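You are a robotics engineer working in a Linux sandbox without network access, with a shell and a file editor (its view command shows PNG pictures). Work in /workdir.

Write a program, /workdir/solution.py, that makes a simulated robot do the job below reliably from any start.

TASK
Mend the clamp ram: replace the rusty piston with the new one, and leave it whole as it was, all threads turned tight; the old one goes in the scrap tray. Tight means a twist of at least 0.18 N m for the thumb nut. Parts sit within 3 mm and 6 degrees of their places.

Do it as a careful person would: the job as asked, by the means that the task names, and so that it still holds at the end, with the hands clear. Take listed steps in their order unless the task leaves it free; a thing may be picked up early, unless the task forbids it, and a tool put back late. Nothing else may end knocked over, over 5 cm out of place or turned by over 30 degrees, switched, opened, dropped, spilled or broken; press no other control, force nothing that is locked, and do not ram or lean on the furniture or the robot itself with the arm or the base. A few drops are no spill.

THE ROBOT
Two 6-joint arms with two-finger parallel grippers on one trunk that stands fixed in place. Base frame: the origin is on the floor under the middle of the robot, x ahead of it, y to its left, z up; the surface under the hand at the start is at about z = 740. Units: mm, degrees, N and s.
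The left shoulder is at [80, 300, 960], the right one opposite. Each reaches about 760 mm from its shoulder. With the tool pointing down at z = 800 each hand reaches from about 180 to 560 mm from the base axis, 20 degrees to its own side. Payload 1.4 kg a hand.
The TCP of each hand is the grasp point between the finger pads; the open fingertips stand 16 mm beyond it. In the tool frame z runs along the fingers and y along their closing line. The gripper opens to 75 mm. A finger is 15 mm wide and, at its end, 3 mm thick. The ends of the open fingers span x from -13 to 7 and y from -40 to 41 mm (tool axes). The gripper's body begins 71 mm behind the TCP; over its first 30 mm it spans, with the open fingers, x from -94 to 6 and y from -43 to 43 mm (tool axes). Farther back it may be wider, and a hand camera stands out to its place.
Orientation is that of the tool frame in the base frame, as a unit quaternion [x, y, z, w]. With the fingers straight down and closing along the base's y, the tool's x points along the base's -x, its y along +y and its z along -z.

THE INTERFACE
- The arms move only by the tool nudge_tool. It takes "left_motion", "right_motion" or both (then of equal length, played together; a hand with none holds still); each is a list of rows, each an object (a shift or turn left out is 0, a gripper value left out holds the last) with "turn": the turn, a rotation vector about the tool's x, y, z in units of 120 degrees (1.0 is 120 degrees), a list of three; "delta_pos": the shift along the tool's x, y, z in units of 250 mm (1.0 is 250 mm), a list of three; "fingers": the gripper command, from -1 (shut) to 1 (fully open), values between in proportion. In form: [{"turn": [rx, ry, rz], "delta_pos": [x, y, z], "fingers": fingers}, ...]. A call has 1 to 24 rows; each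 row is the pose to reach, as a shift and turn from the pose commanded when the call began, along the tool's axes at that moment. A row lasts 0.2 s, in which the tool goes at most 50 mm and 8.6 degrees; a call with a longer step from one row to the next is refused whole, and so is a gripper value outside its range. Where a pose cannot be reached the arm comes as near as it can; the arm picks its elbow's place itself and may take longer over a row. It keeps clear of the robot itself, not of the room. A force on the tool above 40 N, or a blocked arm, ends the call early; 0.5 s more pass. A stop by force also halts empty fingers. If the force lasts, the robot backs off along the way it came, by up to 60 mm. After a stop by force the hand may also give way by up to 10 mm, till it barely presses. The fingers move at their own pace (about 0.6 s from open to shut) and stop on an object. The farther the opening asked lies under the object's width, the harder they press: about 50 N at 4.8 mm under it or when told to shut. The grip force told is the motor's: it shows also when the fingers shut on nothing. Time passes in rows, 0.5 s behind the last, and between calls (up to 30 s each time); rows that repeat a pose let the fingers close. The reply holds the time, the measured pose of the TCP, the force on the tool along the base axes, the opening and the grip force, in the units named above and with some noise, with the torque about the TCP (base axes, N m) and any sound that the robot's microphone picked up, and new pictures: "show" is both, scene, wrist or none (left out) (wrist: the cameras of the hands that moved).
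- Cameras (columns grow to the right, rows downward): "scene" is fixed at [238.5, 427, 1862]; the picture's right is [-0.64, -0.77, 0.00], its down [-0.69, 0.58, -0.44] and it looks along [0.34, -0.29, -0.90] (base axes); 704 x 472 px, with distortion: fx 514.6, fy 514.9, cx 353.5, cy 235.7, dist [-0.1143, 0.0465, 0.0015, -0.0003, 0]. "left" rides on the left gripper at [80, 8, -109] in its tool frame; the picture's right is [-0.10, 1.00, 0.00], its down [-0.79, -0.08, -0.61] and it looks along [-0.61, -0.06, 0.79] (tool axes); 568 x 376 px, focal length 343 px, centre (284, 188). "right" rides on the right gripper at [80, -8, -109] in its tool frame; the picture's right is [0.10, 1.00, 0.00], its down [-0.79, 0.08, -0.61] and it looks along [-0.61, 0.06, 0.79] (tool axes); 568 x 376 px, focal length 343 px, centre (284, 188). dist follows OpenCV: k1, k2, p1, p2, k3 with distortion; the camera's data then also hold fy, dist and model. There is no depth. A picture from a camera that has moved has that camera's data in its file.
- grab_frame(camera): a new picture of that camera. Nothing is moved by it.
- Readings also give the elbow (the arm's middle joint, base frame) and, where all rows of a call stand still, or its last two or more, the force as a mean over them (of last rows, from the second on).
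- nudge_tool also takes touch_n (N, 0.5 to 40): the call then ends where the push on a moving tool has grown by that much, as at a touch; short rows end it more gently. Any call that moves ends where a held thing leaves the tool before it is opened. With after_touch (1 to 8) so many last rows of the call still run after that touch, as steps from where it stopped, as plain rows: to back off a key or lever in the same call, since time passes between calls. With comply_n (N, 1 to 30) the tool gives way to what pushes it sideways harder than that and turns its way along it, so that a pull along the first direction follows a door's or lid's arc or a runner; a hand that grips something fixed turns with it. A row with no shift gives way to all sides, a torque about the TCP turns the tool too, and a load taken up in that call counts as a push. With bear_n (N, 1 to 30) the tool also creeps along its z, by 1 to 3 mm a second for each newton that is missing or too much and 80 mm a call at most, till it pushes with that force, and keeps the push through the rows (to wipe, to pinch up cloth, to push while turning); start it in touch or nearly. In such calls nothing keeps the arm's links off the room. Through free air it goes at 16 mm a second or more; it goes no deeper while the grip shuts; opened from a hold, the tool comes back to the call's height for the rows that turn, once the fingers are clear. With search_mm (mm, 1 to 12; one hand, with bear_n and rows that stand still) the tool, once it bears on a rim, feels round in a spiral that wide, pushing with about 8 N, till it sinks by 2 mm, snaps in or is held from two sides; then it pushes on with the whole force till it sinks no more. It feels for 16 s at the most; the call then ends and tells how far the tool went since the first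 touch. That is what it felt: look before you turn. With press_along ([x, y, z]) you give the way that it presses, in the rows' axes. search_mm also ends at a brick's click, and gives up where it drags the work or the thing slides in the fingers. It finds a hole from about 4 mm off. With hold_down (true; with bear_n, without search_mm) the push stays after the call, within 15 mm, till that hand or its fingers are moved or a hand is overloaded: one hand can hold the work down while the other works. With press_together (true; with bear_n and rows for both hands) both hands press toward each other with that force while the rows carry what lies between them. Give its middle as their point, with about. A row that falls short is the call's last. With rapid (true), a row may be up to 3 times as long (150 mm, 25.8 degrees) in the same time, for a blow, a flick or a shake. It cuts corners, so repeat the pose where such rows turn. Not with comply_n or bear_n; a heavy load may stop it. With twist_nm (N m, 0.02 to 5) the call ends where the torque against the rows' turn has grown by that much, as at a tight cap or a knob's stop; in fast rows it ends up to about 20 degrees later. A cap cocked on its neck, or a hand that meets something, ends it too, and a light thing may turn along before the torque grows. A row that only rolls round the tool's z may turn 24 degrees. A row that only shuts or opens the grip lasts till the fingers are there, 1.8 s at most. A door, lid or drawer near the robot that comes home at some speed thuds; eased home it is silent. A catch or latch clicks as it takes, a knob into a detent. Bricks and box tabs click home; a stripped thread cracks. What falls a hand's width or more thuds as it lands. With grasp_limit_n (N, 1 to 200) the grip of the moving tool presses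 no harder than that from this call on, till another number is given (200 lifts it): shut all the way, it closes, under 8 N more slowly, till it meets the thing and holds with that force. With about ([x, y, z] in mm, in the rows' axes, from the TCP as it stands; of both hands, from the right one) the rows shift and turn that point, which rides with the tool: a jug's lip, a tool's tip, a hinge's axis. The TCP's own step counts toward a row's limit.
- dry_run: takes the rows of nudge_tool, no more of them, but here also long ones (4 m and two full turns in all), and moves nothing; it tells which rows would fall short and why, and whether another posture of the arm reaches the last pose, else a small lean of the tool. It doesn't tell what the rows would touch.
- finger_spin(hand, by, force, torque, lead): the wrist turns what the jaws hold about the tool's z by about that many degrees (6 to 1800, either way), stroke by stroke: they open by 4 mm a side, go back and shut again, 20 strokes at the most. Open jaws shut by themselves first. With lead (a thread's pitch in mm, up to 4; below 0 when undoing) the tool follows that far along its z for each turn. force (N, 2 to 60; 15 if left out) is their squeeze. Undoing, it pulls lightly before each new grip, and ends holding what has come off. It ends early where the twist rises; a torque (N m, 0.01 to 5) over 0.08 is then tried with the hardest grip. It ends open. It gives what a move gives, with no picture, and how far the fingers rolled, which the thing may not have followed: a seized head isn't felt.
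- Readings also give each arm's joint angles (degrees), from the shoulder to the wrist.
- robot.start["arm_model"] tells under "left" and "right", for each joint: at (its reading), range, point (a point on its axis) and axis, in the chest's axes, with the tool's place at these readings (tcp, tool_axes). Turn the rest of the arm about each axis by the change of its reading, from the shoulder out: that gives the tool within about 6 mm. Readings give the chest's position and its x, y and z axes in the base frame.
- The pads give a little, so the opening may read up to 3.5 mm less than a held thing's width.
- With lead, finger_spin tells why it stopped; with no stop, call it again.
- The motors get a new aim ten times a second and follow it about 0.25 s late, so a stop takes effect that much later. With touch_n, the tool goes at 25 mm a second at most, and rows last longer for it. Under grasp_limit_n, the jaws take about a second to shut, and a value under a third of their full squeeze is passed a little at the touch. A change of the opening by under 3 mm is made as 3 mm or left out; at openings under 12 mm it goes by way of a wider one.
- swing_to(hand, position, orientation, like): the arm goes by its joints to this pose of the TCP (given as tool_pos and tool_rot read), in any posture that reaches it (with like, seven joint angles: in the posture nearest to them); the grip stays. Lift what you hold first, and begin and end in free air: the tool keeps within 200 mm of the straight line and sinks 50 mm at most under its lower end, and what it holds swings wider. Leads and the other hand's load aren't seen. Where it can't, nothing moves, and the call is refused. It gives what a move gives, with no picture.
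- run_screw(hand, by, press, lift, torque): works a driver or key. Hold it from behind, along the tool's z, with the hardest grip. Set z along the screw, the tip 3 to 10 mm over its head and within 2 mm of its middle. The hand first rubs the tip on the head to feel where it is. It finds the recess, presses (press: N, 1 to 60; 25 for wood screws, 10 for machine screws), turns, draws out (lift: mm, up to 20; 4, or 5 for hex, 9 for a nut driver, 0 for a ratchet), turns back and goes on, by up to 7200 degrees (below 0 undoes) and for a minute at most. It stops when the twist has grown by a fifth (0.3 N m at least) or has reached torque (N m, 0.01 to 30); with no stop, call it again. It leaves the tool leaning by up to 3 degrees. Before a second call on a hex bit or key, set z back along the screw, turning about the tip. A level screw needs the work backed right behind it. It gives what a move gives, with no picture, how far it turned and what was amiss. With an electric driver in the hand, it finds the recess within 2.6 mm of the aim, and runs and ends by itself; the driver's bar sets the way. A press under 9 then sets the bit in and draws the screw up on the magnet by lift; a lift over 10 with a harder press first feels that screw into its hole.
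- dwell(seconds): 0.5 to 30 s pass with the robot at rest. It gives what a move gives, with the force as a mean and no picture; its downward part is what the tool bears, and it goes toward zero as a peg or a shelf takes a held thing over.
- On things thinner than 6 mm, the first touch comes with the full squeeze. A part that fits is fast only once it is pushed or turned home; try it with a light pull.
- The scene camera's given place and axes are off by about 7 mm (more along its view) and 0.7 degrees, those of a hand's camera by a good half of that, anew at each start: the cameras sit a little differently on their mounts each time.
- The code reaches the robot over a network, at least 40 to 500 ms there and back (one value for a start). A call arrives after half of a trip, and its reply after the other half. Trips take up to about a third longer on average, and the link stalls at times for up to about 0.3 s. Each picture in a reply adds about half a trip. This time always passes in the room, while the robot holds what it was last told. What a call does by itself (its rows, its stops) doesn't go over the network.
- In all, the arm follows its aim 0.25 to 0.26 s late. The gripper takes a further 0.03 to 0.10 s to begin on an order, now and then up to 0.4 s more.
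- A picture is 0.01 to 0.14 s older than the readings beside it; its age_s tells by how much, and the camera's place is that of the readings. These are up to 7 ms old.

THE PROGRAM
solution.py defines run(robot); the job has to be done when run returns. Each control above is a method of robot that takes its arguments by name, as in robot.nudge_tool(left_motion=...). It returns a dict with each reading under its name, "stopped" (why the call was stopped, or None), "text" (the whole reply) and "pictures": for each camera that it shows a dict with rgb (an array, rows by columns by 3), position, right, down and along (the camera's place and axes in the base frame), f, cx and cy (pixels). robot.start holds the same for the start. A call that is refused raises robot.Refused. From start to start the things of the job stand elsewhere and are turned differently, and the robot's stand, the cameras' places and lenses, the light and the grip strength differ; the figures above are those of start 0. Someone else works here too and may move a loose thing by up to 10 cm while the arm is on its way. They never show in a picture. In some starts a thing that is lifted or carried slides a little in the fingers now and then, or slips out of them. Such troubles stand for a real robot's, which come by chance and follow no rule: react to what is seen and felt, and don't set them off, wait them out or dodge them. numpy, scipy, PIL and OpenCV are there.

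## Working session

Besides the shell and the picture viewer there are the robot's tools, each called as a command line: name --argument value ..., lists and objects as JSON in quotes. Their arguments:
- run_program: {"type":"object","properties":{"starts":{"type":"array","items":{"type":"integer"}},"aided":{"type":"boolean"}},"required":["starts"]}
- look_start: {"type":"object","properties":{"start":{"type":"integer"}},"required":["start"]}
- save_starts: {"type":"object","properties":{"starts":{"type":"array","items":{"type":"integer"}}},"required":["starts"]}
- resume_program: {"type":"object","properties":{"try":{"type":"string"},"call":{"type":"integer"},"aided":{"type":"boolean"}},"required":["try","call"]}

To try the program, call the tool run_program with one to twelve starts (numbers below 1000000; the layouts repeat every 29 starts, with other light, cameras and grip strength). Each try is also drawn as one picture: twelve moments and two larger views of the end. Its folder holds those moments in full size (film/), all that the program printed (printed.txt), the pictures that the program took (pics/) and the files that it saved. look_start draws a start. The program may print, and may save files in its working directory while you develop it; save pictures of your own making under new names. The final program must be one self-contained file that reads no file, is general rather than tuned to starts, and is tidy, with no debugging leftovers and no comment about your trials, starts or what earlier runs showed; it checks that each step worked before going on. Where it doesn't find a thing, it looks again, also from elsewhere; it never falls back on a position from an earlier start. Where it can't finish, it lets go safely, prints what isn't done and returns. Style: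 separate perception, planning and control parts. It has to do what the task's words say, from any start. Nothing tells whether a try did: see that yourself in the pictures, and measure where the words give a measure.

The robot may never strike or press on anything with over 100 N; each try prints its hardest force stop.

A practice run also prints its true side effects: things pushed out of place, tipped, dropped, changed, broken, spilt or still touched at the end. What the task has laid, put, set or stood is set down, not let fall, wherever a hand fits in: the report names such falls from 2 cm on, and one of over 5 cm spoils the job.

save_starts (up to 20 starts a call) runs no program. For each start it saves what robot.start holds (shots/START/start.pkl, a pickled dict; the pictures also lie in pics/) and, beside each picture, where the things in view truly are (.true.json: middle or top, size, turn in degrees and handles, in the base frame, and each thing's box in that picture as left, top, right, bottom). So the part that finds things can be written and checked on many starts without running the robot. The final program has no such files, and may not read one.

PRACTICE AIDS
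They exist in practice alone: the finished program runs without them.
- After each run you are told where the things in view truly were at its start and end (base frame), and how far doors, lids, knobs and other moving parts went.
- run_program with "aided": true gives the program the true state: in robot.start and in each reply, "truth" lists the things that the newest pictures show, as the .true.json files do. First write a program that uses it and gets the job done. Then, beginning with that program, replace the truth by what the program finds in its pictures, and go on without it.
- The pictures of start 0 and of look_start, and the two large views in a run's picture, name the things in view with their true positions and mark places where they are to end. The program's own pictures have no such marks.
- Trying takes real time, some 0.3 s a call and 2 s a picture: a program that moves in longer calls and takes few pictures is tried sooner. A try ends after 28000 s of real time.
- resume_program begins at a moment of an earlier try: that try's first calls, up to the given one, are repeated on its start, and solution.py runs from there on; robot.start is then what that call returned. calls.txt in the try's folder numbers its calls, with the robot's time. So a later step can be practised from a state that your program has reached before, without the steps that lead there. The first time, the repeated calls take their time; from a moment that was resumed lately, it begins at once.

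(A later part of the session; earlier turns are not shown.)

```bash
cd /workdir/dev; ls -la; cat mk.sh; cat a_geom.py b_model.py
```

```text
total 4664
drwxr-xr-x 2 agent agent    4096 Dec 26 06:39 .
drwxr-xr-x 7 agent agent    4096 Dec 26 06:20 ..
-rw-r--r-- 1 agent agent    5341 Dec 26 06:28 a_geom.py
-rw-r--r-- 1 agent agent    2194 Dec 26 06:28 b_model.py
-rw-r--r-- 1 agent agent    1859 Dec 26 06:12 base.py
-rw-r--r-- 1 agent agent   11475 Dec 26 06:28 c_see.py
-rw-r--r-- 1 agent agent     781 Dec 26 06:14 crop.py
-rw-r--r-- 1 agent agent    5104 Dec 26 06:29 d_plan.py
-rw-r--r-- 1 agent agent    2518 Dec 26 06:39 dbg.py
-rw-r--r-- 1 agent agent     953 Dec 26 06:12 e1.py
-rw-r--r-- 1 agent agent    1650 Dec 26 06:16 e2.py
-rw-r--r-- 1 agent agent     800 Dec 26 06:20 e3.py
-rw-r--r-- 1 agent agent    6700 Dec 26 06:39 e_arm.py
-rw-r--r-- 1 agent agent    3817 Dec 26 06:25 fing.pkl
-rw-r--r-- 1 agent agent    3944 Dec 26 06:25 fing.py
-rw-r--r-- 1 agent agent    3820 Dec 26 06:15 geo1.py
-rw-r--r-- 1 agent agent 4625793 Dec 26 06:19 k1.pkl
-rw-r--r-- 1 agent agent    1778 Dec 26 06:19 k1.py
-rw-r--r-- 1 agent agent    1520 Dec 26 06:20 k2.py
-rw-r--r-- 1 agent agent     501 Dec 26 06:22 k3.py
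-rw-r--r-- 1 agent agent     891 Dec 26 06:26 k4.py
-rw-r--r-- 1 agent agent    1820 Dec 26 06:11 kin.py
-rw-r--r-- 1 agent agent      82 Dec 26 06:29 mk.sh
-rw-r--r-- 1 agent agent     794 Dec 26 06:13 mont.py
-rw-r--r-- 1 agent agent    1776 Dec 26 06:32 ov.py
-rw-r--r-- 1 agent agent    1026 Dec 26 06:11 reach.py
-rw-r--r-- 1 agent agent     852 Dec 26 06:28 t1.py
-rw-r--r-- 1 agent agent    5707 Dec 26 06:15 trk.py
-rw-r--r-- 1 agent agent     828 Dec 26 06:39 x0.py
-rw-r--r-- 1 agent agent    1312 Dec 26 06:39 x1.py
-rw-r--r-- 1 agent agent     635 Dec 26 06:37 x2.py
cat a_geom.py b_model.py c_see.py d_plan.py e_arm.py dbg.py "$@" > ../solution.py
"""Mend the clamp ram: strip it, swap the rusty piston for the new one, and build it up again.

All places are kept in the ram's own frame (origin under its middle, on the board; y along its head).
The hand cameras fit solid models to their pictures, which both finds the parts and calibrates the arms.
"""
import cv2
import numpy as np
from scipy.spatial.transform import Rotation

# ======================================================================================================
# Geometry
# ======================================================================================================

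UP = np.array([0.0, 0.0, 1.0])


def turn(vector):
    """Rotation matrix of a rotation vector given in degrees."""
    return cv2.Rodrigues(np.radians(np.asarray(vector, float)))[0]


def turn_vector(R):
    return np.degrees(Rotation.from_matrix(R).as_rotvec())


def pose(R=None, p=(0, 0, 0)):
    T = np.eye(4)
    if R is not None:
        T[:3, :3] = R
    T[:3, 3] = p
    return T


def inverse(T):
    return pose(T[:3, :3].T, -T[:3, :3].T @ T[:3, 3])


def apply(T, points):
    return np.asarray(points, float) @ T[:3, :3].T + T[:3, 3]


def shifted(T, shift):
    return pose(T[:3, :3], T[:3, 3] + shift)


def twist_pose(x):
    return pose(turn(x[3:]), x[:3])


def difference(A, B):
    """Shift (mm) and turn (degrees) that take pose B to pose A, along the outer frame's axes."""
    return np.r_[A[:3, 3] - B[:3, 3], turn_vector(A[:3, :3] @ B[:3, :3].T)]


def moved(T, x):
    return pose(turn(x[3:]) @ T[:3, :3], T[:3, 3] + x[:3])


def length(v):
    return float(np.linalg.norm(v))


def wrap(angle, period=360.0):
    return (angle + period / 2) % period - period / 2


def heading_of(T):
    return float(np.degrees(np.arctan2(T[1, 0], T[0, 0])))


def tilt_of(T):
    return float(np.degrees(np.arccos(np.clip(T[2, 2], -1, 1))))


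def hand_axes(heading, lean=0.0):
    """Fingers down with the camera behind them, facing `heading`, tips swung forward by `lean`."""
    return turn([0, 0, heading]) @ turn([0, -lean, 0]) @ np.diag([-1.0, 1.0, -1.0])


def ramp(x, low, high):
    return np.clip((x - low) / (high - low), 0, 1)


class Solid:
    """An upright box or cylinder of one colour. The edges of a `blind` solid are not looked for."""

    def __init__(self, is_round, centre, half, heights, colour, blind=False):
        self.is_round, self.colour, self.blind = is_round, colour, blind
        self.centre = np.array([centre[0], centre[1], sum(heights) / 2])
        self.half = np.array([half[0], half[1], (heights[1] - heights[0]) / 2])

    def distance(self, points):
        d = np.abs(points - self.centre) - self.half
        if self.is_round:
            d = np.c_[np.linalg.norm(points[:, :2] - self.centre[:2], axis=1) - self.half[0], d[:, 2]]
        return np.linalg.norm(np.maximum(d, 0), axis=1) + np.minimum(d.max(1), 0)

    def entry(self, origin, rays):
        """Depth (infinite at a miss) and face number where each ray enters the solid."""
        o = origin - self.centre
        with np.errstate(all="ignore"):
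            a, b = (-self.half - o) / rays, (self.half - o) / rays
            near, far = np.minimum(a, b), np.maximum(a, b)
            if self.is_round:
                square, mixed = (rays[:, :2] ** 2).sum(1), rays[:, :2] @ o[:2]
                root = np.sqrt(mixed ** 2 - square * (o[:2] @ o[:2] - self.half[0] ** 2))
                near[:, :2], far[:, :2] = ((-mixed - root) / square)[:, None], ((root - mixed) / square)[:, None]
            depth = near.max(1)
            return np.where((depth < far.min(1)) & (depth > 0), depth, np.inf), near.argmax(1)

    def edges(self, eye, gap):
        """Points `gap` apart on the edges and on the outline seen from `eye`, and their tangents."""
        points, tangents, lines = [], [], []
        if self.is_round:
            radius = self.half[0]
            t = np.linspace(0, 2 * np.pi, max(12, int(2 * np.pi * radius / gap)), endpoint=False)
            for z in (-self.half[2], self.half[2]):
                points.append(np.c_[radius * np.cos(t), radius * np.sin(t), np.full(len(t), z)])
                tangents.append(np.c_[-np.sin(t), np.cos(t), 0 * t])
            e = eye[:2] - self.centre[:2]
            if length(e) > radius:
                for side in (-1, 1):
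                    a = np.arctan2(e[1], e[0]) + side * np.arccos(radius / length(e))
                    lines.append((radius * np.array([np.cos(a), np.sin(a), 0]), 2))
        else:
            for axis in range(3):
                for signs in ((0, 1, 1), (0, 1, -1), (0, -1, 1), (0, -1, -1)):
                    lines.append((np.roll(signs, axis) * self.half, axis))
        for middle, axis in lines:
            count = max(2, int(2 * self.half[axis] / gap))
            t = (2 * (np.arange(count) + 0.5) / count - 1) * self.half[axis]
            points.append(middle + np.outer(t, np.eye(3)[axis]))
            tangents.append(np.tile(np.eye(3)[axis], (count, 1)))
        return np.vstack(points) + self.centre, np.vstack(tangents)


def block(half_x, half_y, bottom, top, colour, at=(0, 0), blind=False):
    return Solid(False, at, (half_x, half_y), (bottom, top), colour, blind)


def drum(radius, bottom, top, colour, at=(0, 0), blind=False):
    return Solid(True, at, (radius, radius), (bottom, top), colour, blind)


# ======================================================================================================
# What the things are like (mm; each from its own foot)
# ======================================================================================================

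STUD_Y, STUD_TOP, BARREL_TOP, BORE_FLOOR = 45.0, 127.0, 96.0, 30.0
HEAD_SPIGOT, HEAD_HEIGHT, NUT_HEIGHT, PAD_HEIGHT, PISTON_HEIGHT = 6.0, 20.8, 17.4, 25.0, 128.0
HEAD_SEAT = BARREL_TOP - HEAD_SPIGOT
NUT_SEAT = HEAD_SEAT + HEAD_HEIGHT
ROD_TOP = BORE_FLOOR + PISTON_HEIGHT
PAD_SEAT = 144.3

BARREL = [block(53.6, 73.6, 0, 14.5, "blue"), block(26.3, 57.4, 14.5, 27.6, "blue"),
          drum(23.7, 27.6, BARREL_TOP, "steel"), block(10, 4, 16, 26, "brass", (36, 0), blind=True)]
for _s in (-1, 1):
    BARREL += [drum(2.8, 27.6, STUD_TOP, "steel", (0, _s * STUD_Y)),
               drum(4.1, 14.5, 18, "steel", (42.1, _s * 60)), drum(4.1, 14.5, 18, "steel", (-42.1, _s * 60)),
               block(6.5, 54.5, 0, 11.8, "dark", (_s * 61.5, 0), blind=True),
               block(39.5, 6.5, 0, 11.8, "dark", (0, _s * 81.5), blind=True)]
HEAD = [block(24.9, 57.4, HEAD_SPIGOT, HEAD_HEIGHT, "blue"), drum(19, 0, HEAD_SPIGOT, "blue", blind=True)]
NUT = [drum(7.2, 0, 6.7, "brass"), drum(12.7, 6.7, NUT_HEIGHT, "brass")]
PAD = [drum(14.7, 0, 16.1, "red"), drum(16.7, 16.1, 23.0, "red")]
PISTON = [drum(19, 0, 20, "steel"), drum(5.7, 20, PISTON_HEIGHT, "steel")]
TRAY = [block(55, 85, 0, 30, "yellow")]

# The hand cameras in the tool frame, and one finger's outline from its root to its tip and back.
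MOUNT = {hand: pose(Rotation.from_matrix([[-0.0975 * side, -0.787, -0.6092], [0.9952, -0.077 * side, -0.0597 * side],
                                          [0, -0.6121, 0.7908]]).as_matrix(), (80, 7.8 * side, -109.1))
         for hand, side in (("left", 1), ("right", -1))}
FINGER = np.array([[6, 23.49, -49], [6, 20.71, -42], [6, 16.49, -32], [6, 11.42, -20], [6, 7.36, -10], [6, 5.64, 0],
                   [6, 4.19, 8], [6, 2.74, 16], [6, -0.03, 16], [-4.78, -0.03, 16], [-12.74, 0.07, 8],
                   [-19.68, 0.17, 0], [-29.04, 0.9, -10], [-38.03, 1.5, -20], [-46.8, 2.07, -30]])
FINGER_TIP, FULL_OPENING = 16.0, 75.0
```

```bash
cd /workdir/dev; cat c_see.py d_plan.py
```

```text
# ======================================================================================================
# Perception
# ======================================================================================================

VIVID = ("blue", "red", "brass", "yellow")


def likeness(rgb, colour):
    """How well pixels match a named colour, from 0 to 1."""
    r, g, b = rgb[..., 0], rgb[..., 1], rgb[..., 2]
    total = r + g + b + 20
    if colour == "blue":
        return ramp((b - r) / total, 0.06, 0.12)
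    if colour == "red":
        return ramp((r - g) / total, 0.2, 0.3)
    if colour == "yellow":
        return ramp((g - b) / total, 0.2, 0.27)
    return ramp((g - b) / total, 0.08, 0.15) * ramp((r - b) / total, 0.1, 0.2)


class Picture:
    """One camera picture. `hidden` marks the pixels that the hand itself covers."""

    def __init__(self, data):
        self.rgb = data["rgb"]
        self.image = cv2.GaussianBlur(self.rgb.astype(np.float32), (0, 0), 0.7)
        self.focal, self.middle = data["f"], np.array([data["cx"], data["cy"]]) - 0.5
        axes = Rotation.from_matrix(np.c_[data["right"], data["down"], data["along"]]).as_matrix()
        self.told_pose = pose(axes, data["position"])
        self.hidden = np.zeros(self.rgb.shape[:2], np.uint8)
        self.camera = self.tool = None

    def pixels(self, points):
        return self.focal * points[..., :2] / points[..., 2:] + self.middle

    def rays(self, pixels):
        return np.c_[(pixels - self.middle) / self.focal, np.ones(len(pixels))]

    def sample(self, pixels, image=None):
        return cv2.remap(self.image if image is None else image, pixels[..., 0].astype(np.float32),
                         pixels[..., 1].astype(np.float32), cv2.INTER_LINEAR, borderMode=cv2.BORDER_REPLICATE)

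    def shows(self, pixels, border=4):
        height, width = self.hidden.shape
        inside = ((pixels > border) & (pixels < [width - 1 - border, height - 1 - border])).all(1)
        inside[inside] = self.hidden[pixels[inside, 1].astype(int), pixels[inside, 0].astype(int)] == 0
        return inside

    def hide_hand(self, mount, opening):
        view = inverse(mount)
        for side in (1, -1):
            outline = np.vstack([[[6, 26, -75]], FINGER, [[-80, 2, -70], [6, 2, -75]]]) + [0, opening / 2, 0]
            cv2.fillPoly(self.hidden, [np.int32(np.round(self.pixels(apply(view, outline * [1, side, 1]))))], 1)
        body = [[8, -90, -57], [8, 90, -57], [8, 90, -90], [8, -90, -90]]
        cv2.fillPoly(self.hidden, [np.int32(self.pixels(apply(view, body)))], 1)
        self.hidden = cv2.dilate(self.hidden, cv2.getStructuringElement(cv2.MORPH_ELLIPSE, (9, 9)))


def cast(bodies, rays):
    """Depth and face (three numbers a solid, -1 for none) that rays meet. Bodies: (solids, pose in the camera)."""
    depth, face, number = np.full(len(rays), np.inf), np.full(len(rays), -1), 0
    for solids, T in bodies:
        origin, local = inverse(T)[:3, 3], rays @ T[:3, :3]
        for solid in solids:
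            d, f = solid.entry(origin, local)
            nearer = d < depth
            depth[nearer], face[nearer] = d[nearer], 3 * number + f[nearer]
            number += 1
    return depth, face


def colours_of(bodies, faces):
    return np.array([solid.colour for solids, _ in bodies for solid in solids] + ["none"])[faces // 3]


def normals(picture, points, tangents):
    along = picture.pixels(points + 0.1 * tangents) - picture.pixels(points)
    size = np.linalg.norm(along, axis=1) + 1e-9
    return np.c_[-along[:, 1], along[:, 0]] / size[:, None], size > 0.02 * picture.focal / points[:, 2]


def visible_edges(picture, targets, others, gap):
    """The targets' edge points in view: place, normal in the picture, and the colours on either side."""
    points, tangents, owners, number = [], [], [], 0
    for solids, T in targets:
        for solid in solids:
            if not solid.blind:
                p, t = solid.edges(inverse(T)[:3, 3], gap)
                points.append(apply(T, p))
                tangents.append(t @ T[:3, :3].T)
                owners.append(np.full(len(p), number))
            number += 1
    points, tangents, owners = np.vstack(points), np.vstack(tangents), np.concatenate(owners)
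    keep = points[:, 2] > 30
    keep[keep] = picture.shows(picture.pixels(points[keep]))
    points, owners = points[keep], owners[keep]
    normal, usable = normals(picture, points, tangents[keep])
    probes = np.vstack([picture.pixels(points) + step * normal for step in (0, -0.4, 0.4, -2.2, 2.2)])
    depth, face = (a.reshape(5, -1) for a in cast(targets + others, picture.rays(probes)))
    keep = (usable & (depth[0] > points[:, 2] - 0.7) & (face[1] != face[2]) & (face[1] == face[3])
            & (face[2] == face[4]) & ((face[1] // 3 == owners) | (face[2] // 3 == owners)))
    return points[keep], normal[keep], colours_of(targets + others, face[1:3, keep])


def seek_edges(picture, pixels, normal, colours, reach):
    """Offset along each normal to the likeliest edge within `reach` pixels, and how much it is trusted."""
    steps = np.arange(-reach - 2.5, reach + 2.6, 0.5)
    line = pixels[:, None] + steps[None, :, None] * normal[:, None]
    aside = np.c_[normal[:, 1], -normal[:, 0]][:, None]
    profile = (picture.sample(line - aside) + picture.sample(line) + picture.sample(line + aside)) / 3
    slope = np.linalg.norm(profile[:, 2:] - profile[:, :-2], axis=2)
    before, after, steps = profile[:, 1:-9], profile[:, 9:-1], steps[5:-5]
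    left, peak, right = slope[:, 3:-5], slope[:, 4:-4], slope[:, 5:-3]
    trust = np.where((colours[0] == "finger")[:, None], ramp(after.sum(2) - before.sum(2), 10, 40), 1.0)
    for colour in VIVID:
        first, second = (colours[0] == colour)[:, None], (colours[1] == colour)[:, None]
        if first.any() or second.any():
            a, b = likeness(before, colour), likeness(after, colour)
            trust *= np.where(first, a, 1 - 0.8 * a * second) * np.where(second, b, 1 - 0.8 * b * first)
    merit = np.minimum(peak, 25) ** 0.7 * trust * np.exp(-0.5 * (steps / reach) ** 2)
    merit *= (peak >= left) & (peak > right) & (peak > 4)
    best = np.arange(len(pixels)), merit.argmax(1)
    offset = steps[best[1]] + 0.25 * (left - right)[best] / np.minimum((left - 2 * peak + right)[best], -1e-6)
    weight = (merit[best] > 0) * trust[best] * ramp(peak[best], 3, 14)
    return np.where(weight > 0, offset, 0), weight


class Fit:
    """Result of an edge fit: the correction (in the camera's frame), and how much of the outline supports it."""

    def __init__(self, correction, found, sought, spread):
        self.correction, self.found, self.spread = correction, found, spread
        self.share = found / max(sought, 1)


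def fit_edges(picture, edges_at, frame, sigma, reaches, start=None):
    """Move edges onto the picture's. `edges_at(correction)` lists them; `sigma` is the leeway along `frame`'s axes."""
    x = np.zeros(6) if start is None else np.array(start, float)
    prior = np.diag(np.asarray(sigma, float) ** -2.0)
    found, sought, information = 0, 0, prior
    for reach in reaches:
        now = frame @ twist_pose(x)
        points, normal, colours = edges_at(now @ inverse(frame))
        if len(points) < 8:
            found = 0
            break
        offset, weight = seek_edges(picture, picture.pixels(points), normal, colours, reach)
        depth = points[:, 2:]
        gradient = np.c_[normal, -(normal * points[:, :2] / depth).sum(1)] * picture.focal / depth
        J = np.c_[gradient @ frame[:3, :3], np.radians(np.cross(points - now[:3, 3], gradient)) @ frame[:3, :3]]
        step = np.zeros(6)
        for scale in (0.6, 0.5, 0.35, 0.25, 0.25, 0.25):
            miss = offset - J @ step
            w = weight / (1 + (miss / max(scale * reach, 0.7)) ** 2) ** 2 * min(1.0, (3 / reach) ** 2)
            information = J.T @ (J * w[:, None]) + prior
            step = np.linalg.solve(information, J.T @ (w * offset) - prior @ x)
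        x = np.r_[x[:3] + step[:3], turn_vector(turn(step[3:]) @ turn(x[3:]))]
        found, sought = int(((np.abs(offset - J @ step) < 0.9) & (weight > 0.2)).sum()), len(points)
    return Fit(frame @ twist_pose(x) @ inverse(frame), found, sought, np.sqrt(np.diag(np.linalg.inv(information))))


def fit_bodies(picture, targets, others, frame, sigma, reaches=(8, 5, 3, 2, 2), start=None, gap=2.5):
    """Fit the targets as one rigid group; the others only hide them."""
    def edges_at(correction):
        return visible_edges(picture, [(solids, correction @ T) for solids, T in targets], others, gap)
    return fit_edges(picture, edges_at, frame, sigma, reaches, start)


def colour_shift(picture, targets, others, reach):
    """The shift in the picture (pixels) at which the targets' colours match it best."""
    cell = 4
    height, width = np.array(picture.hidden.shape) // cell
    u, v = np.meshgrid(np.arange(width) * cell + 1.5, np.arange(height) * cell + 1.5)
    _, face = cast(targets + others, picture.rays(np.c_[u.ravel(), v.ravel()]))
    face[face // 3 >= sum(len(solids) for solids, _ in targets)] = -1
    colours = colours_of(targets, face).reshape(u.shape)
    small = cv2.resize(picture.image, (width, height), interpolation=cv2.INTER_AREA)
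    shown = 1 - cv2.resize(picture.hidden, (width, height), interpolation=cv2.INTER_NEAREST)
    pad = reach // cell
    merit = -1e-3 * np.hypot(*np.mgrid[-pad:pad + 1, -pad:pad + 1])
    for colour, worth in (("blue", 1), ("red", 3), ("brass", 1), ("yellow", 1)):
        if (colours == colour).sum() > 3:
            seen = np.pad((likeness(small, colour) - 0.4) * shown, pad).astype(np.float32)
            merit += worth * cv2.matchTemplate(seen, (colours == colour).astype(np.float32), cv2.TM_CCORR)
    row, column = np.unravel_index(merit.argmax(), merit.shape)
    return np.array([column - pad, row - pad]) * float(cell)


def find_mount(picture, mount, opening):
    """Where the camera really sits on the hand, from the outline of the fingers. Returns it with the fit."""
    t = np.array([0.15, 0.38, 0.62, 0.85])[:, None]
    line = np.vstack([a + (b - a) * t for a, b in zip(FINGER, FINGER[1:])]) + [0, opening / 2, 0]
    along = np.repeat(np.diff(FINGER, axis=0), len(t), axis=0)
    points = np.vstack([line, line * [1, -1, 1]])
    tangents = np.vstack([along, -along * [1, -1, 1]])
    tangents /= np.linalg.norm(tangents, axis=1)[:, None]
    view = inverse(mount)

    shape = np.zeros(picture.hidden.shape, np.float32)
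    for half in np.split(picture.pixels(apply(view, points)), 2):
        cv2.fillPoly(shape, [np.int32(half)], 1)
    shape -= cv2.GaussianBlur(shape, (0, 0), 5)
    shape[int(picture.middle[1]) + 80:] = 0
    darkness = np.pad(-np.log(picture.image.mean(2) + 10), 36, mode="edge")
    merit = cv2.matchTemplate(darkness, shape - shape.mean(), cv2.TM_CCORR)
    row, column = np.unravel_index(merit.argmax(), merit.shape)
    start = np.r_[column - 36, row - 36, 0, 0, 0, 0] * view[2, 3] / picture.focal

    def edges_at(correction):
        T = correction @ view
        p = apply(T, points)
        keep = picture.shows(picture.pixels(p)) & (picture.pixels(p)[:, 1] < picture.middle[1] + 110)
        return p[keep], normals(picture, p, tangents @ T[:3, :3].T)[0][keep], np.full((2, keep.sum()), "finger")
    fit = fit_edges(picture, edges_at, np.eye(4), [12, 12, 12, 0.9, 0.9, 0.9], (12, 8, 6, 4, 3, 2, 2), start)
    return inverse(fit.correction @ view), fit


# ======================================================================================================
# Planning
# ======================================================================================================

JOINTS = [0, 1, 3, 4, 5, 6]


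class Kinematics:
    """The arm as its motors read it, in the base frame."""

    def __init__(self, start, hand):
        model, chest = start["arm_model"][hand], pose(np.array(start["chest axes"]).T, start["chest position"])
        self.rest = np.array(model["at"])[JOINTS]
        self.low, self.high = np.array(model["range"])[JOINTS].T
        self.points = apply(chest, np.array(model["point"])[JOINTS])
        axes = np.array(model["axis"])[JOINTS] @ chest[:3, :3].T
        self.axes = axes / np.linalg.norm(axes, axis=1)[:, None]
        self.tool = chest @ pose(Rotation.from_matrix(np.array(model["tool_axes"]).T).as_matrix(), model["tcp"])

    def chain(self, q):
        """Tool pose, and its change (mm and degrees) for each degree of each joint."""
        R, p, points, axes = np.eye(3), np.zeros(3), np.empty((6, 3)), np.empty((6, 3))
        for i in range(6):
            points[i], axes[i] = R @ self.points[i] + p, R @ self.axes[i]
            R = R @ turn(self.axes[i] * (q[i] - self.rest[i]))
            p = points[i] - R @ self.points[i]
        T = pose(R, p) @ self.tool
        return T, np.vstack([np.radians(np.cross(axes, T[:3, 3] - points)).T, axes.T])

    def forward(self, q):
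        return self.chain(q)[0]

    def guess(self, T):
        """Joint angles of the usual elbow-up posture, roughly."""
        reach = T[:3, 3] - 200 * T[:3, 2] - 44 * T[:3, 0] - self.points[0]
        bearing = np.degrees(np.arctan2(reach[1], reach[0]))
        q = self.rest.copy()
        q[0] = bearing * self.axes[0, 2]
        q[5] = np.clip(wrap(heading_of(T[:, 1:]) - 90 - bearing) * self.axes[5, 2], -110, 110)
        return q

    def solve(self, T, q=None):
        """Joint angles for a tool pose, and what is left of the error."""
        q, weight, last = np.array(self.guess(T) if q is None else q, float), np.array([1, 1, 1, 3.5, 3.5, 3.5]), np.inf
        for _ in range(40):
            now, J = self.chain(q)
            error, J = difference(T, now) * weight, J * weight[:, None]
            if length(error) < 0.01 or abs(last - length(error)) < 0.002:
                break
            last = length(error)
            step = np.linalg.solve(J.T @ J + 0.02 * np.eye(6), J.T @ error)
            q = np.clip(q + step * min(1, 25 / np.abs(step).max()), self.low, self.high)
        return q, length(error)


class Calibration:
    """The arm as it truly stands in the ram's frame: joint offsets and a base pose, fitted to sightings."""

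    SIGMA = np.array([2, 2, 2, 3, 3, 3, 15, 15, 15, 1.5, 1.5, 4.0])

    def __init__(self, kinematics, base):
        self.kinematics, self.nominal, self.base = kinematics, base, base
        self.x, self.sightings, self.local = np.zeros(12), [], None

    def base_at(self, x):
        shoulder = pose(p=self.kinematics.points[1])
        return self.nominal @ shoulder @ twist_pose(x[6:]) @ inverse(shoulder)

    def add(self, q, tool, spread):
        """Take in that the tool was seen at `tool` while the joints read `q`."""
        self.sightings = [s for s in self.sightings if np.abs(s[0] - q).max() > 4][-24:]
        self.sightings.append((q, tool, np.hypot(spread, [0.8, 0.8, 0.8, 0.15, 0.15, 0.15])))

        def misses(x):
            base = self.base_at(x)
            return np.concatenate([difference(base @ self.kinematics.forward(q + x[:6]), T) / sigma
                                   for q, T, sigma in self.sightings] + [x / self.SIGMA])
        for _ in range(2):
            miss = misses(self.x)
            J = np.array([(misses(self.x + step) - miss) / 0.01 for step in 0.01 * np.eye(12)]).T
            self.x = self.x - np.linalg.lstsq(J, miss, rcond=None)[0]
        self.base, self.local = self.base_at(self.x), None
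        self.local = tool[:3, 3], difference(tool, self.forward(q))

    def local_error(self, T):
        """What the last sighting leaves unexplained; it fades with distance."""
        if self.local is None:
            return np.zeros(6)
        return self.local[1] * np.exp(-(length(T[:3, 3] - self.local[0]) / 120) ** 2)

    def forward(self, q):
        T = self.base @ self.kinematics.forward(q + self.x[:6])
        return moved(T, self.local_error(T))

    def jacobian(self, q):
        J = self.kinematics.chain(q + self.x[:6])[1]
        return np.vstack([self.base[:3, :3] @ J[:3], self.base[:3, :3] @ J[3:]])

    def solve(self, T, q=None):
        """Joint readings that put the tool at T, and their margin to the limits (below 0: out of reach)."""
        goal = inverse(self.base) @ moved(T, -self.local_error(T))
        true, error = self.kinematics.solve(goal, None if q is None else q + self.x[:6])
        q = true - self.x[:6]
        margins = np.minimum(q - self.kinematics.low, self.kinematics.high - q)
        margins[2] -= 25
        return q, (margins.min() if error < 0.3 else -error)
```

```bash
cd /workdir/dev; cat e_arm.py dbg.py x0.py x1.py ov.py
```

```text
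# ======================================================================================================
# Control
# ======================================================================================================


class Setback(Exception):
    """A step did not work; the job looks again and goes on from what it finds."""


class Arm:
    """One arm, moved in the ram's frame."""

    DRAG = np.array([0.25, 0.5, 0.45, 0.35, 0.35, 0.3])

    def __init__(self, robot, hand, base):
        self.robot, self.hand = robot, hand
        self.kinematics = Kinematics(robot.start, hand)
        self.model = Calibration(self.kinematics, base)
        self.mount = MOUNT[hand]
        self.take(robot.start)
        self.aim = self.q

    def take(self, reply):
        """Keep the readings of a reply."""
        name, self.reply = self.hand + "_", reply
        read = pose(Rotation.from_quat(reply[name + "tool_rot"]).as_matrix(), reply[name + "tool_pos"])
        self.q = self.kinematics.solve(read, np.array(reply[name + "joint angles"])[JOINTS])[0]
        self.opening, self.squeeze = reply[name + "grip_width"], reply[name + "grip_force"]
        self.force = self.model.base[:3, :3] @ reply[name + "contact_force"]
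        self.torque = self.model.base[:3, :3] @ reply[name + "torque"]

    @property
    def tool(self):
        return self.model.forward(self.q)

    def play(self, postures, opening=None, **options):
        """Run through joint postures, a row each. Returns why it ended early, or None."""
        for first in range(0, len(postures), 24):
            start, rows = inverse(self.kinematics.forward(self.aim)), []
            for q in postures[first:first + 24]:
                step = start @ self.kinematics.forward(q)
                rows.append({"turn": (turn_vector(step[:3, :3]) / 120).tolist(),
                             "delta_pos": (step[:3, 3] / 250).tolist()})
                if opening is not None:
                    rows[-1]["fingers"] = float(np.clip(2 * opening / FULL_OPENING - 1, -1, 1))
                self.aim = q
            self.take(self.robot.nudge_tool(**{self.hand + "_motion": rows}, **options))
            dbg_call(self, 'nudge', options, opening, len(rows))  # DBG
            short = any("out of reach" in key for key in self.reply)
            if self.reply["stopped"] or short:
                self.aim = self.q
                return self.reply["stopped"] or "out of reach"
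        return None

    def spaced(self, path, pace):
        """Postures along a path of postures, at most `pace` mm a row, easing in and out."""
        path = np.array([self.aim] + list(path))
        poses = [self.kinematics.forward(q) for q in path]
        steps = [difference(b, a) for a, b in zip(poses, poses[1:])]
        cost = np.array([max(length(s[:3]) / pace, length(s[3:]) / 6, np.abs(d).max() / 7, 1e-3)
                         for s, d in zip(steps, np.diff(path, axis=0))])
        marks = np.r_[0, np.cumsum(cost)]
        count = int(np.ceil(marks[-1])) + (2 if marks[-1] > 1.5 else 0)
        speeds = np.minimum(1, np.minimum(np.arange(1, count + 1), np.arange(count, 0, -1)) / 3)
        at = np.cumsum(speeds) / speeds.sum() * marks[-1]
        return list(np.array([np.interp(at, marks, joint) for joint in path.T]).T)

    def line(self, goal):
        """Postures on the straight way from the aim to a pose."""
        start, q, path = self.model.forward(self.aim), self.aim, []
        way = difference(goal, start)
        count = int(max(length(way[:3]) / 12, length(way[3:]) / 5)) + 1
        for i in range(1, count + 1):
            q = self.model.solve(moved(start, way * i / count), q)[0]
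            path.append(q)
        return path

    def go(self, goal, opening=None, pace=25, **options):
        return self.play(self.spaced(self.line(goal), pace), opening, **options)

    def grip(self, opening, **options):
        return self.play([self.aim] * 2, opening, **options)

    def spin(self, **options):
        self.take(self.robot.finger_spin(hand=self.hand, **options))
        self.aim = self.q
        dbg_call(self, 'spin', options, None, 0)  # DBG

    def picture(self):
        picture = Picture(self.robot.grab_frame(camera=self.hand)["pictures"][self.hand])
        picture.q = self.kinematics.solve(picture.told_pose @ inverse(MOUNT[self.hand]), self.q)[0]
        self.q = picture.q
        picture.hide_hand(self.mount, self.opening)
        picture.tool = self.tool
        picture.camera = picture.tool @ self.mount
        dbg_picture(self, picture)  # DBG
        return picture

    def sight(self, picture, fixed, others=()):
        """Fit the ram (`fixed`: solids and poses in its frame) to a picture and calibrate by it."""
        view = inverse(picture.camera)
        targets, others = ([(solids, view @ T) for solids, T in bodies] for bodies in (fixed, others))
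        frame = pose(view[:3, :3], inverse(self.mount)[:3, 3])
        known = len(self.model.sightings) > 1
        sigma = [4, 4, 4, 1, 1, 1] if known else [20, 20, 20, 4, 4, 4]
        fit = fit_bodies(picture, targets, others, frame, sigma) if known else None
        if fit is None or fit.share < 0.55:
            shift = np.r_[colour_shift(picture, targets, others, 80), 0] * view[2, 3] / picture.focal
            other = fit_bodies(picture, targets, others, frame, [20, 20, 20, 4, 4, 4], (14, 10, 7, 5, 3, 2, 2),
                               np.r_[frame[:3, :3].T @ shift, 0, 0, 0])
            fit = other if fit is None or other.found > fit.found else fit
        dbg_fit('ram', picture, fit, targets)  # DBG
        if fit.share < 0.45 or fit.found < 60:
            return False
        picture.camera = picture.camera @ inverse(fit.correction)
        dbg('   sight', self.hand, difference(picture.camera @ inverse(self.mount), picture.tool))  # DBG
        picture.tool = picture.camera @ inverse(self.mount)
        self.model.add(picture.q, picture.tool, fit.spread)
        return True

    def settle(self, goal, point=(0, 0, 0), slack=(0.5, 1.0), tries=12):
        """Work the joints through their friction till the tool's `point` is within `slack` (sideways, in height)."""
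        target = self.model.solve(goal, self.q)[0]
        for _ in range(tries):
            miss = apply(goal, point) - apply(self.tool, point)
            if length(miss[:2]) < slack[0] and abs(miss[2]) < slack[1]:
                return True
            step, lead = target - self.q, self.aim - self.q
            way = np.sign(step) * (np.abs(step) > 0.06)
            lead = np.where(way * lead < 0.4 * self.DRAG, 0.4 * way * self.DRAG, lead)
            self.play([self.q + lead + 0.7 * step])
        return False


import pickle,os,sys,time
np.set_printoptions(suppress=True,linewidth=220,precision=2)
DBG={'calls':0,'pics':[],'verbose':1,'truth':None}
def dbg(*a):
    print(*[round(float(x),2) if isinstance(x,(float,np.floating)) else x for x in a])
def dbg_call(arm,what,options,opening,n):
    r=arm.reply
    extra={k:v for k,v in r.items() if not(k.startswith(('left_','right_','chest')) or k in('text','pictures','truth','time','stopped') or 'allow' in k)}
    if DBG['verbose'] or r['stopped'] or extra:
        dbg(f"[{DBG['calls']}]",r['time'],arm.hand[0],what,n,options or '',opening if opening is not None else '','p',np.round(arm.tool[:3,3],1),'F',np.round(arm.force,1),'Tz',arm.torque[2],'w',arm.opening,arm.squeeze,r['stopped'] or '',extra or '')
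def dbg_picture(arm,p):
    p.n=DBG['calls'];DBG['pics'].append({'n':p.n,'hand':arm.hand,'opening':arm.opening,'mount':arm.mount,'camera':p.camera,'q':p.q,'fits':[],'truth':DBG['truth']})
def dbg_fit(name,p,fit,targets):
    if DBG['pics']: DBG['pics'][-1]['fits'].append((name,[([(s.is_round,s.centre,s.half,s.colour,s.blind) for s in so],fit.correction@T) for so,T in targets],fit.share,fit.found))
    dbg(f"[{DBG['calls']}]   fit",name,fit.share,fit.found,fit.spread)
class Spy:
    def __init__(s,r): s.r=r;s.start=r.start;s.Refused=r.Refused
    def __getattr__(s,n):
        f=getattr(s.r,n)
        def g(**k):
            o=f(**k)
            if n!='dry_run': DBG['calls']+=1
            if 'truth' in o: DBG['truth']=o['truth']
            return o
        return g
def dbg_save():
    pickle.dump(DBG['pics'],open('pics.pkl','wb'))
def truth(name):
    return [(np.array(t['centre']),t['yaw'],t['tilt']) for t in DBG['truth'] if t['name']==name]
class _P(pickle.Pickler):
    def persistent_id(s,o):
        if isinstance(o,Spy): return 'robot'
        if isinstance(o,type) and globals().get(o.__name__) is o and o.__module__==Spy.__module__: return 'c:'+o.__name__
        if isinstance(o,list):
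            for k in('BARREL','HEAD','NUT','PAD','PISTON','TRAY'):
                if globals().get(k) is o: return 'c:'+k
def dbg_checkpoint(name,state):
    _P(open(f'ck_{name}.pkl','wb')).dump((DBG['calls'],DBG['truth'],state));print('CHECKPOINT',name,'call',DBG['calls'])
def dbg_restore(robot,run,name):
    import glob
    class U(pickle.Unpickler):
        def persistent_load(s,p): return robot if p=='robot' else globals()[p[2:]]
    DBG['calls'],DBG['truth'],state=U(open(glob.glob(f'/workdir/runs/{run}*/ck_{name}.pkl')[0],'rb')).load();return state
def run(robot):
    robot=Spy(robot);DBG['truth']=robot.start.get('truth')
    try: exp(robot)
    finally: dbg_save()
def view(A,tgt,yaw,lean,dist):
    Rm=hand_axes(yaw,lean);cam=np.array(tgt)-Rm@np.array([-0.45,0,0.89])*dist
    return pose(Rm,cam-Rm@np.array([80,0,-109.]))
at=lambda y,z:pose(p=(0,y,z))
ram={'barrel':(BARREL,at(0,0)),'head':(HEAD,at(0,HEAD_SEAT)),'nl':(NUT,at(45,NUT_SEAT)),'nr':(NUT,at(-45,NUT_SEAT)),'piston':(PISTON,at(0,BORE_FLOOR)),'pad':(PAD,at(0,PAD_SEAT))}
def look(A): p=A.picture();A.sight(p,list(ram.values()));return p
c=np.array([385,110,752.])
def rel(*ns): dbg('   T',*[f"{n}: {t[0]-c} {t[1]} {t[2]};" for n in ns for t in truth(n)])
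def quiet(f,*a,**k):
    DBG['verbose']=0;n=DBG['calls'];o=f(*a,**k);DBG['verbose']=1;dbg('   q',f.__name__,o,DBG['calls']-n,f.__self__.tool[:3,3]);return o
def exp(robot):
    base=pose(p=-c)
    L=Arm(robot,'left',base);R=Arm(robot,'right',base)
    for A in(L,R):
        A.mount,f=find_mount(Picture(robot.start['pictures'][A.hand]),A.mount,A.opening)
    L.go(shifted(L.tool,[-30,0,100]))
    for v in((-20,20,330),(-60,0,290),(0,0,290)):
        L.go(view(L,(0,0,80),*v));look(L)
    R.go(shifted(R.tool,[-30,0,60]));R.go(view(R,(0,0,110),50,45,330));look(R)
    G=pose(hand_axes(-20,0),(0,0,PAD_SEAT+24))
    L.go(shifted(G,[0,0,30]),55);look(L)
    L.go(G,pace=10);quiet(L.settle,G,slack=(1,1.5))
    L.grip(0);del ram['pad']
    L.go(shifted(G,[0,0,50]),pace=8)
    P=pose(hand_axes(-20,0),(20,300,24))
    L.go(shifted(P,[0,0,190]));L.go(shifted(P,[0,0,15]));L.picture()
    L.go(shifted(P,[0,0,-10]),pace=2,touch_n=4);L.picture();rel('rubber pad')
    L.grip(55);L.go(shifted(P,[0,0,50]));L.picture();rel('rubber pad')
    L.go(shifted(P,[0,0,190]))
    G=pose(hand_axes(20,0),(0,45,NUT_SEAT+19))
    L.go(shifted(G,[0,0,60]),40);look(L);L.go(shifted(G,[0,0,20]));look(L)
    L.go(G,pace=8);quiet(L.settle,G,slack=(1,1));look(L)
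    dbg_checkpoint('nut',(L,R))
    for k in range(4):
        L.spin(by=-360,lead=-1.0);print(L.reply['text'].split('left_tool_pos')[0],L.reply['left_joint angles']);R.picture();rel('thumb nut','ram barrel')
        L.picture()
# ov.py run scale cols crop(x0,y0,x1,y1 or -) n1 n2 ... : overlays (upright)
exec(open('a_geom.py').read()+open('b_model.py').read()+open('c_see.py').read())
import sys,pickle,glob,json
from mont import mont
run=glob.glob(f'../runs/{sys.argv[1]}*')[0];sc=float(sys.argv[2]);cols=int(sys.argv[3]);crop=sys.argv[4]
try: P={p['n']:p for p in pickle.load(open(run+'/pics.pkl','rb'))}
except Exception: P={}
files=sorted(f for f in glob.glob(run+'/pics/*.png') if not f.split('/')[-1].startswith('000'))
ims=[];lab=[]
for a in sys.argv[5:]:
    n=int(a.rstrip('r'));p=P.get(n)
    f=files[sorted(P).index(n)] if p and len(files)==len(P) else min(files,key=lambda f:abs(int(f.split('/')[-1].split('_')[0])-n))
    im=cv2.imread(f);d=json.load(open(f[:-3]+'json'));d['rgb']=im[...,::-1];pic=Picture(d)
    im=cv2.resize((255*(im/255)**.75).astype(np.uint8),None,fx=sc,fy=sc,interpolation=cv2.INTER_CUBIC)
    if p and a[-1]!='r':
        if 'mount' in p: pic.hide_hand(p['mount'],p['opening'])
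        last={f[0]:f for f in p['fits']}
        for k,(name,bodies,sh,fo) in enumerate(last.values()):
            B=[]
            for so,T in bodies:
                S=[]
                for r,c,h,col,bl in so:
                    s=Solid(r,c,h,(c[2]-h[2],c[2]+h[2]),col,bl);S.append(s)
                B.append((S,T))
            pts=visible_edges(pic,B,[],2.0/sc)[0]
            for u,v in np.round((pic.pixels(pts)+.5)*sc-.5).astype(int):
                if 0<=v<im.shape[0] and 0<=u<im.shape[1]: im[v,u]=[(0,255,0),(255,0,255),(0,255,255),(255,255,0)][k%4]
    if crop!='-':
        x0,y0,x1,y1=[int(int(v)*sc) for v in crop.split(',')];im=im[y0:y1,x0:x1]
    ims.append(im if 'scene' in f else np.ascontiguousarray(im[::-1,::-1]));lab.append(a)
mont(ims,'/tmp/a.png',cols,1.0,lab)
```

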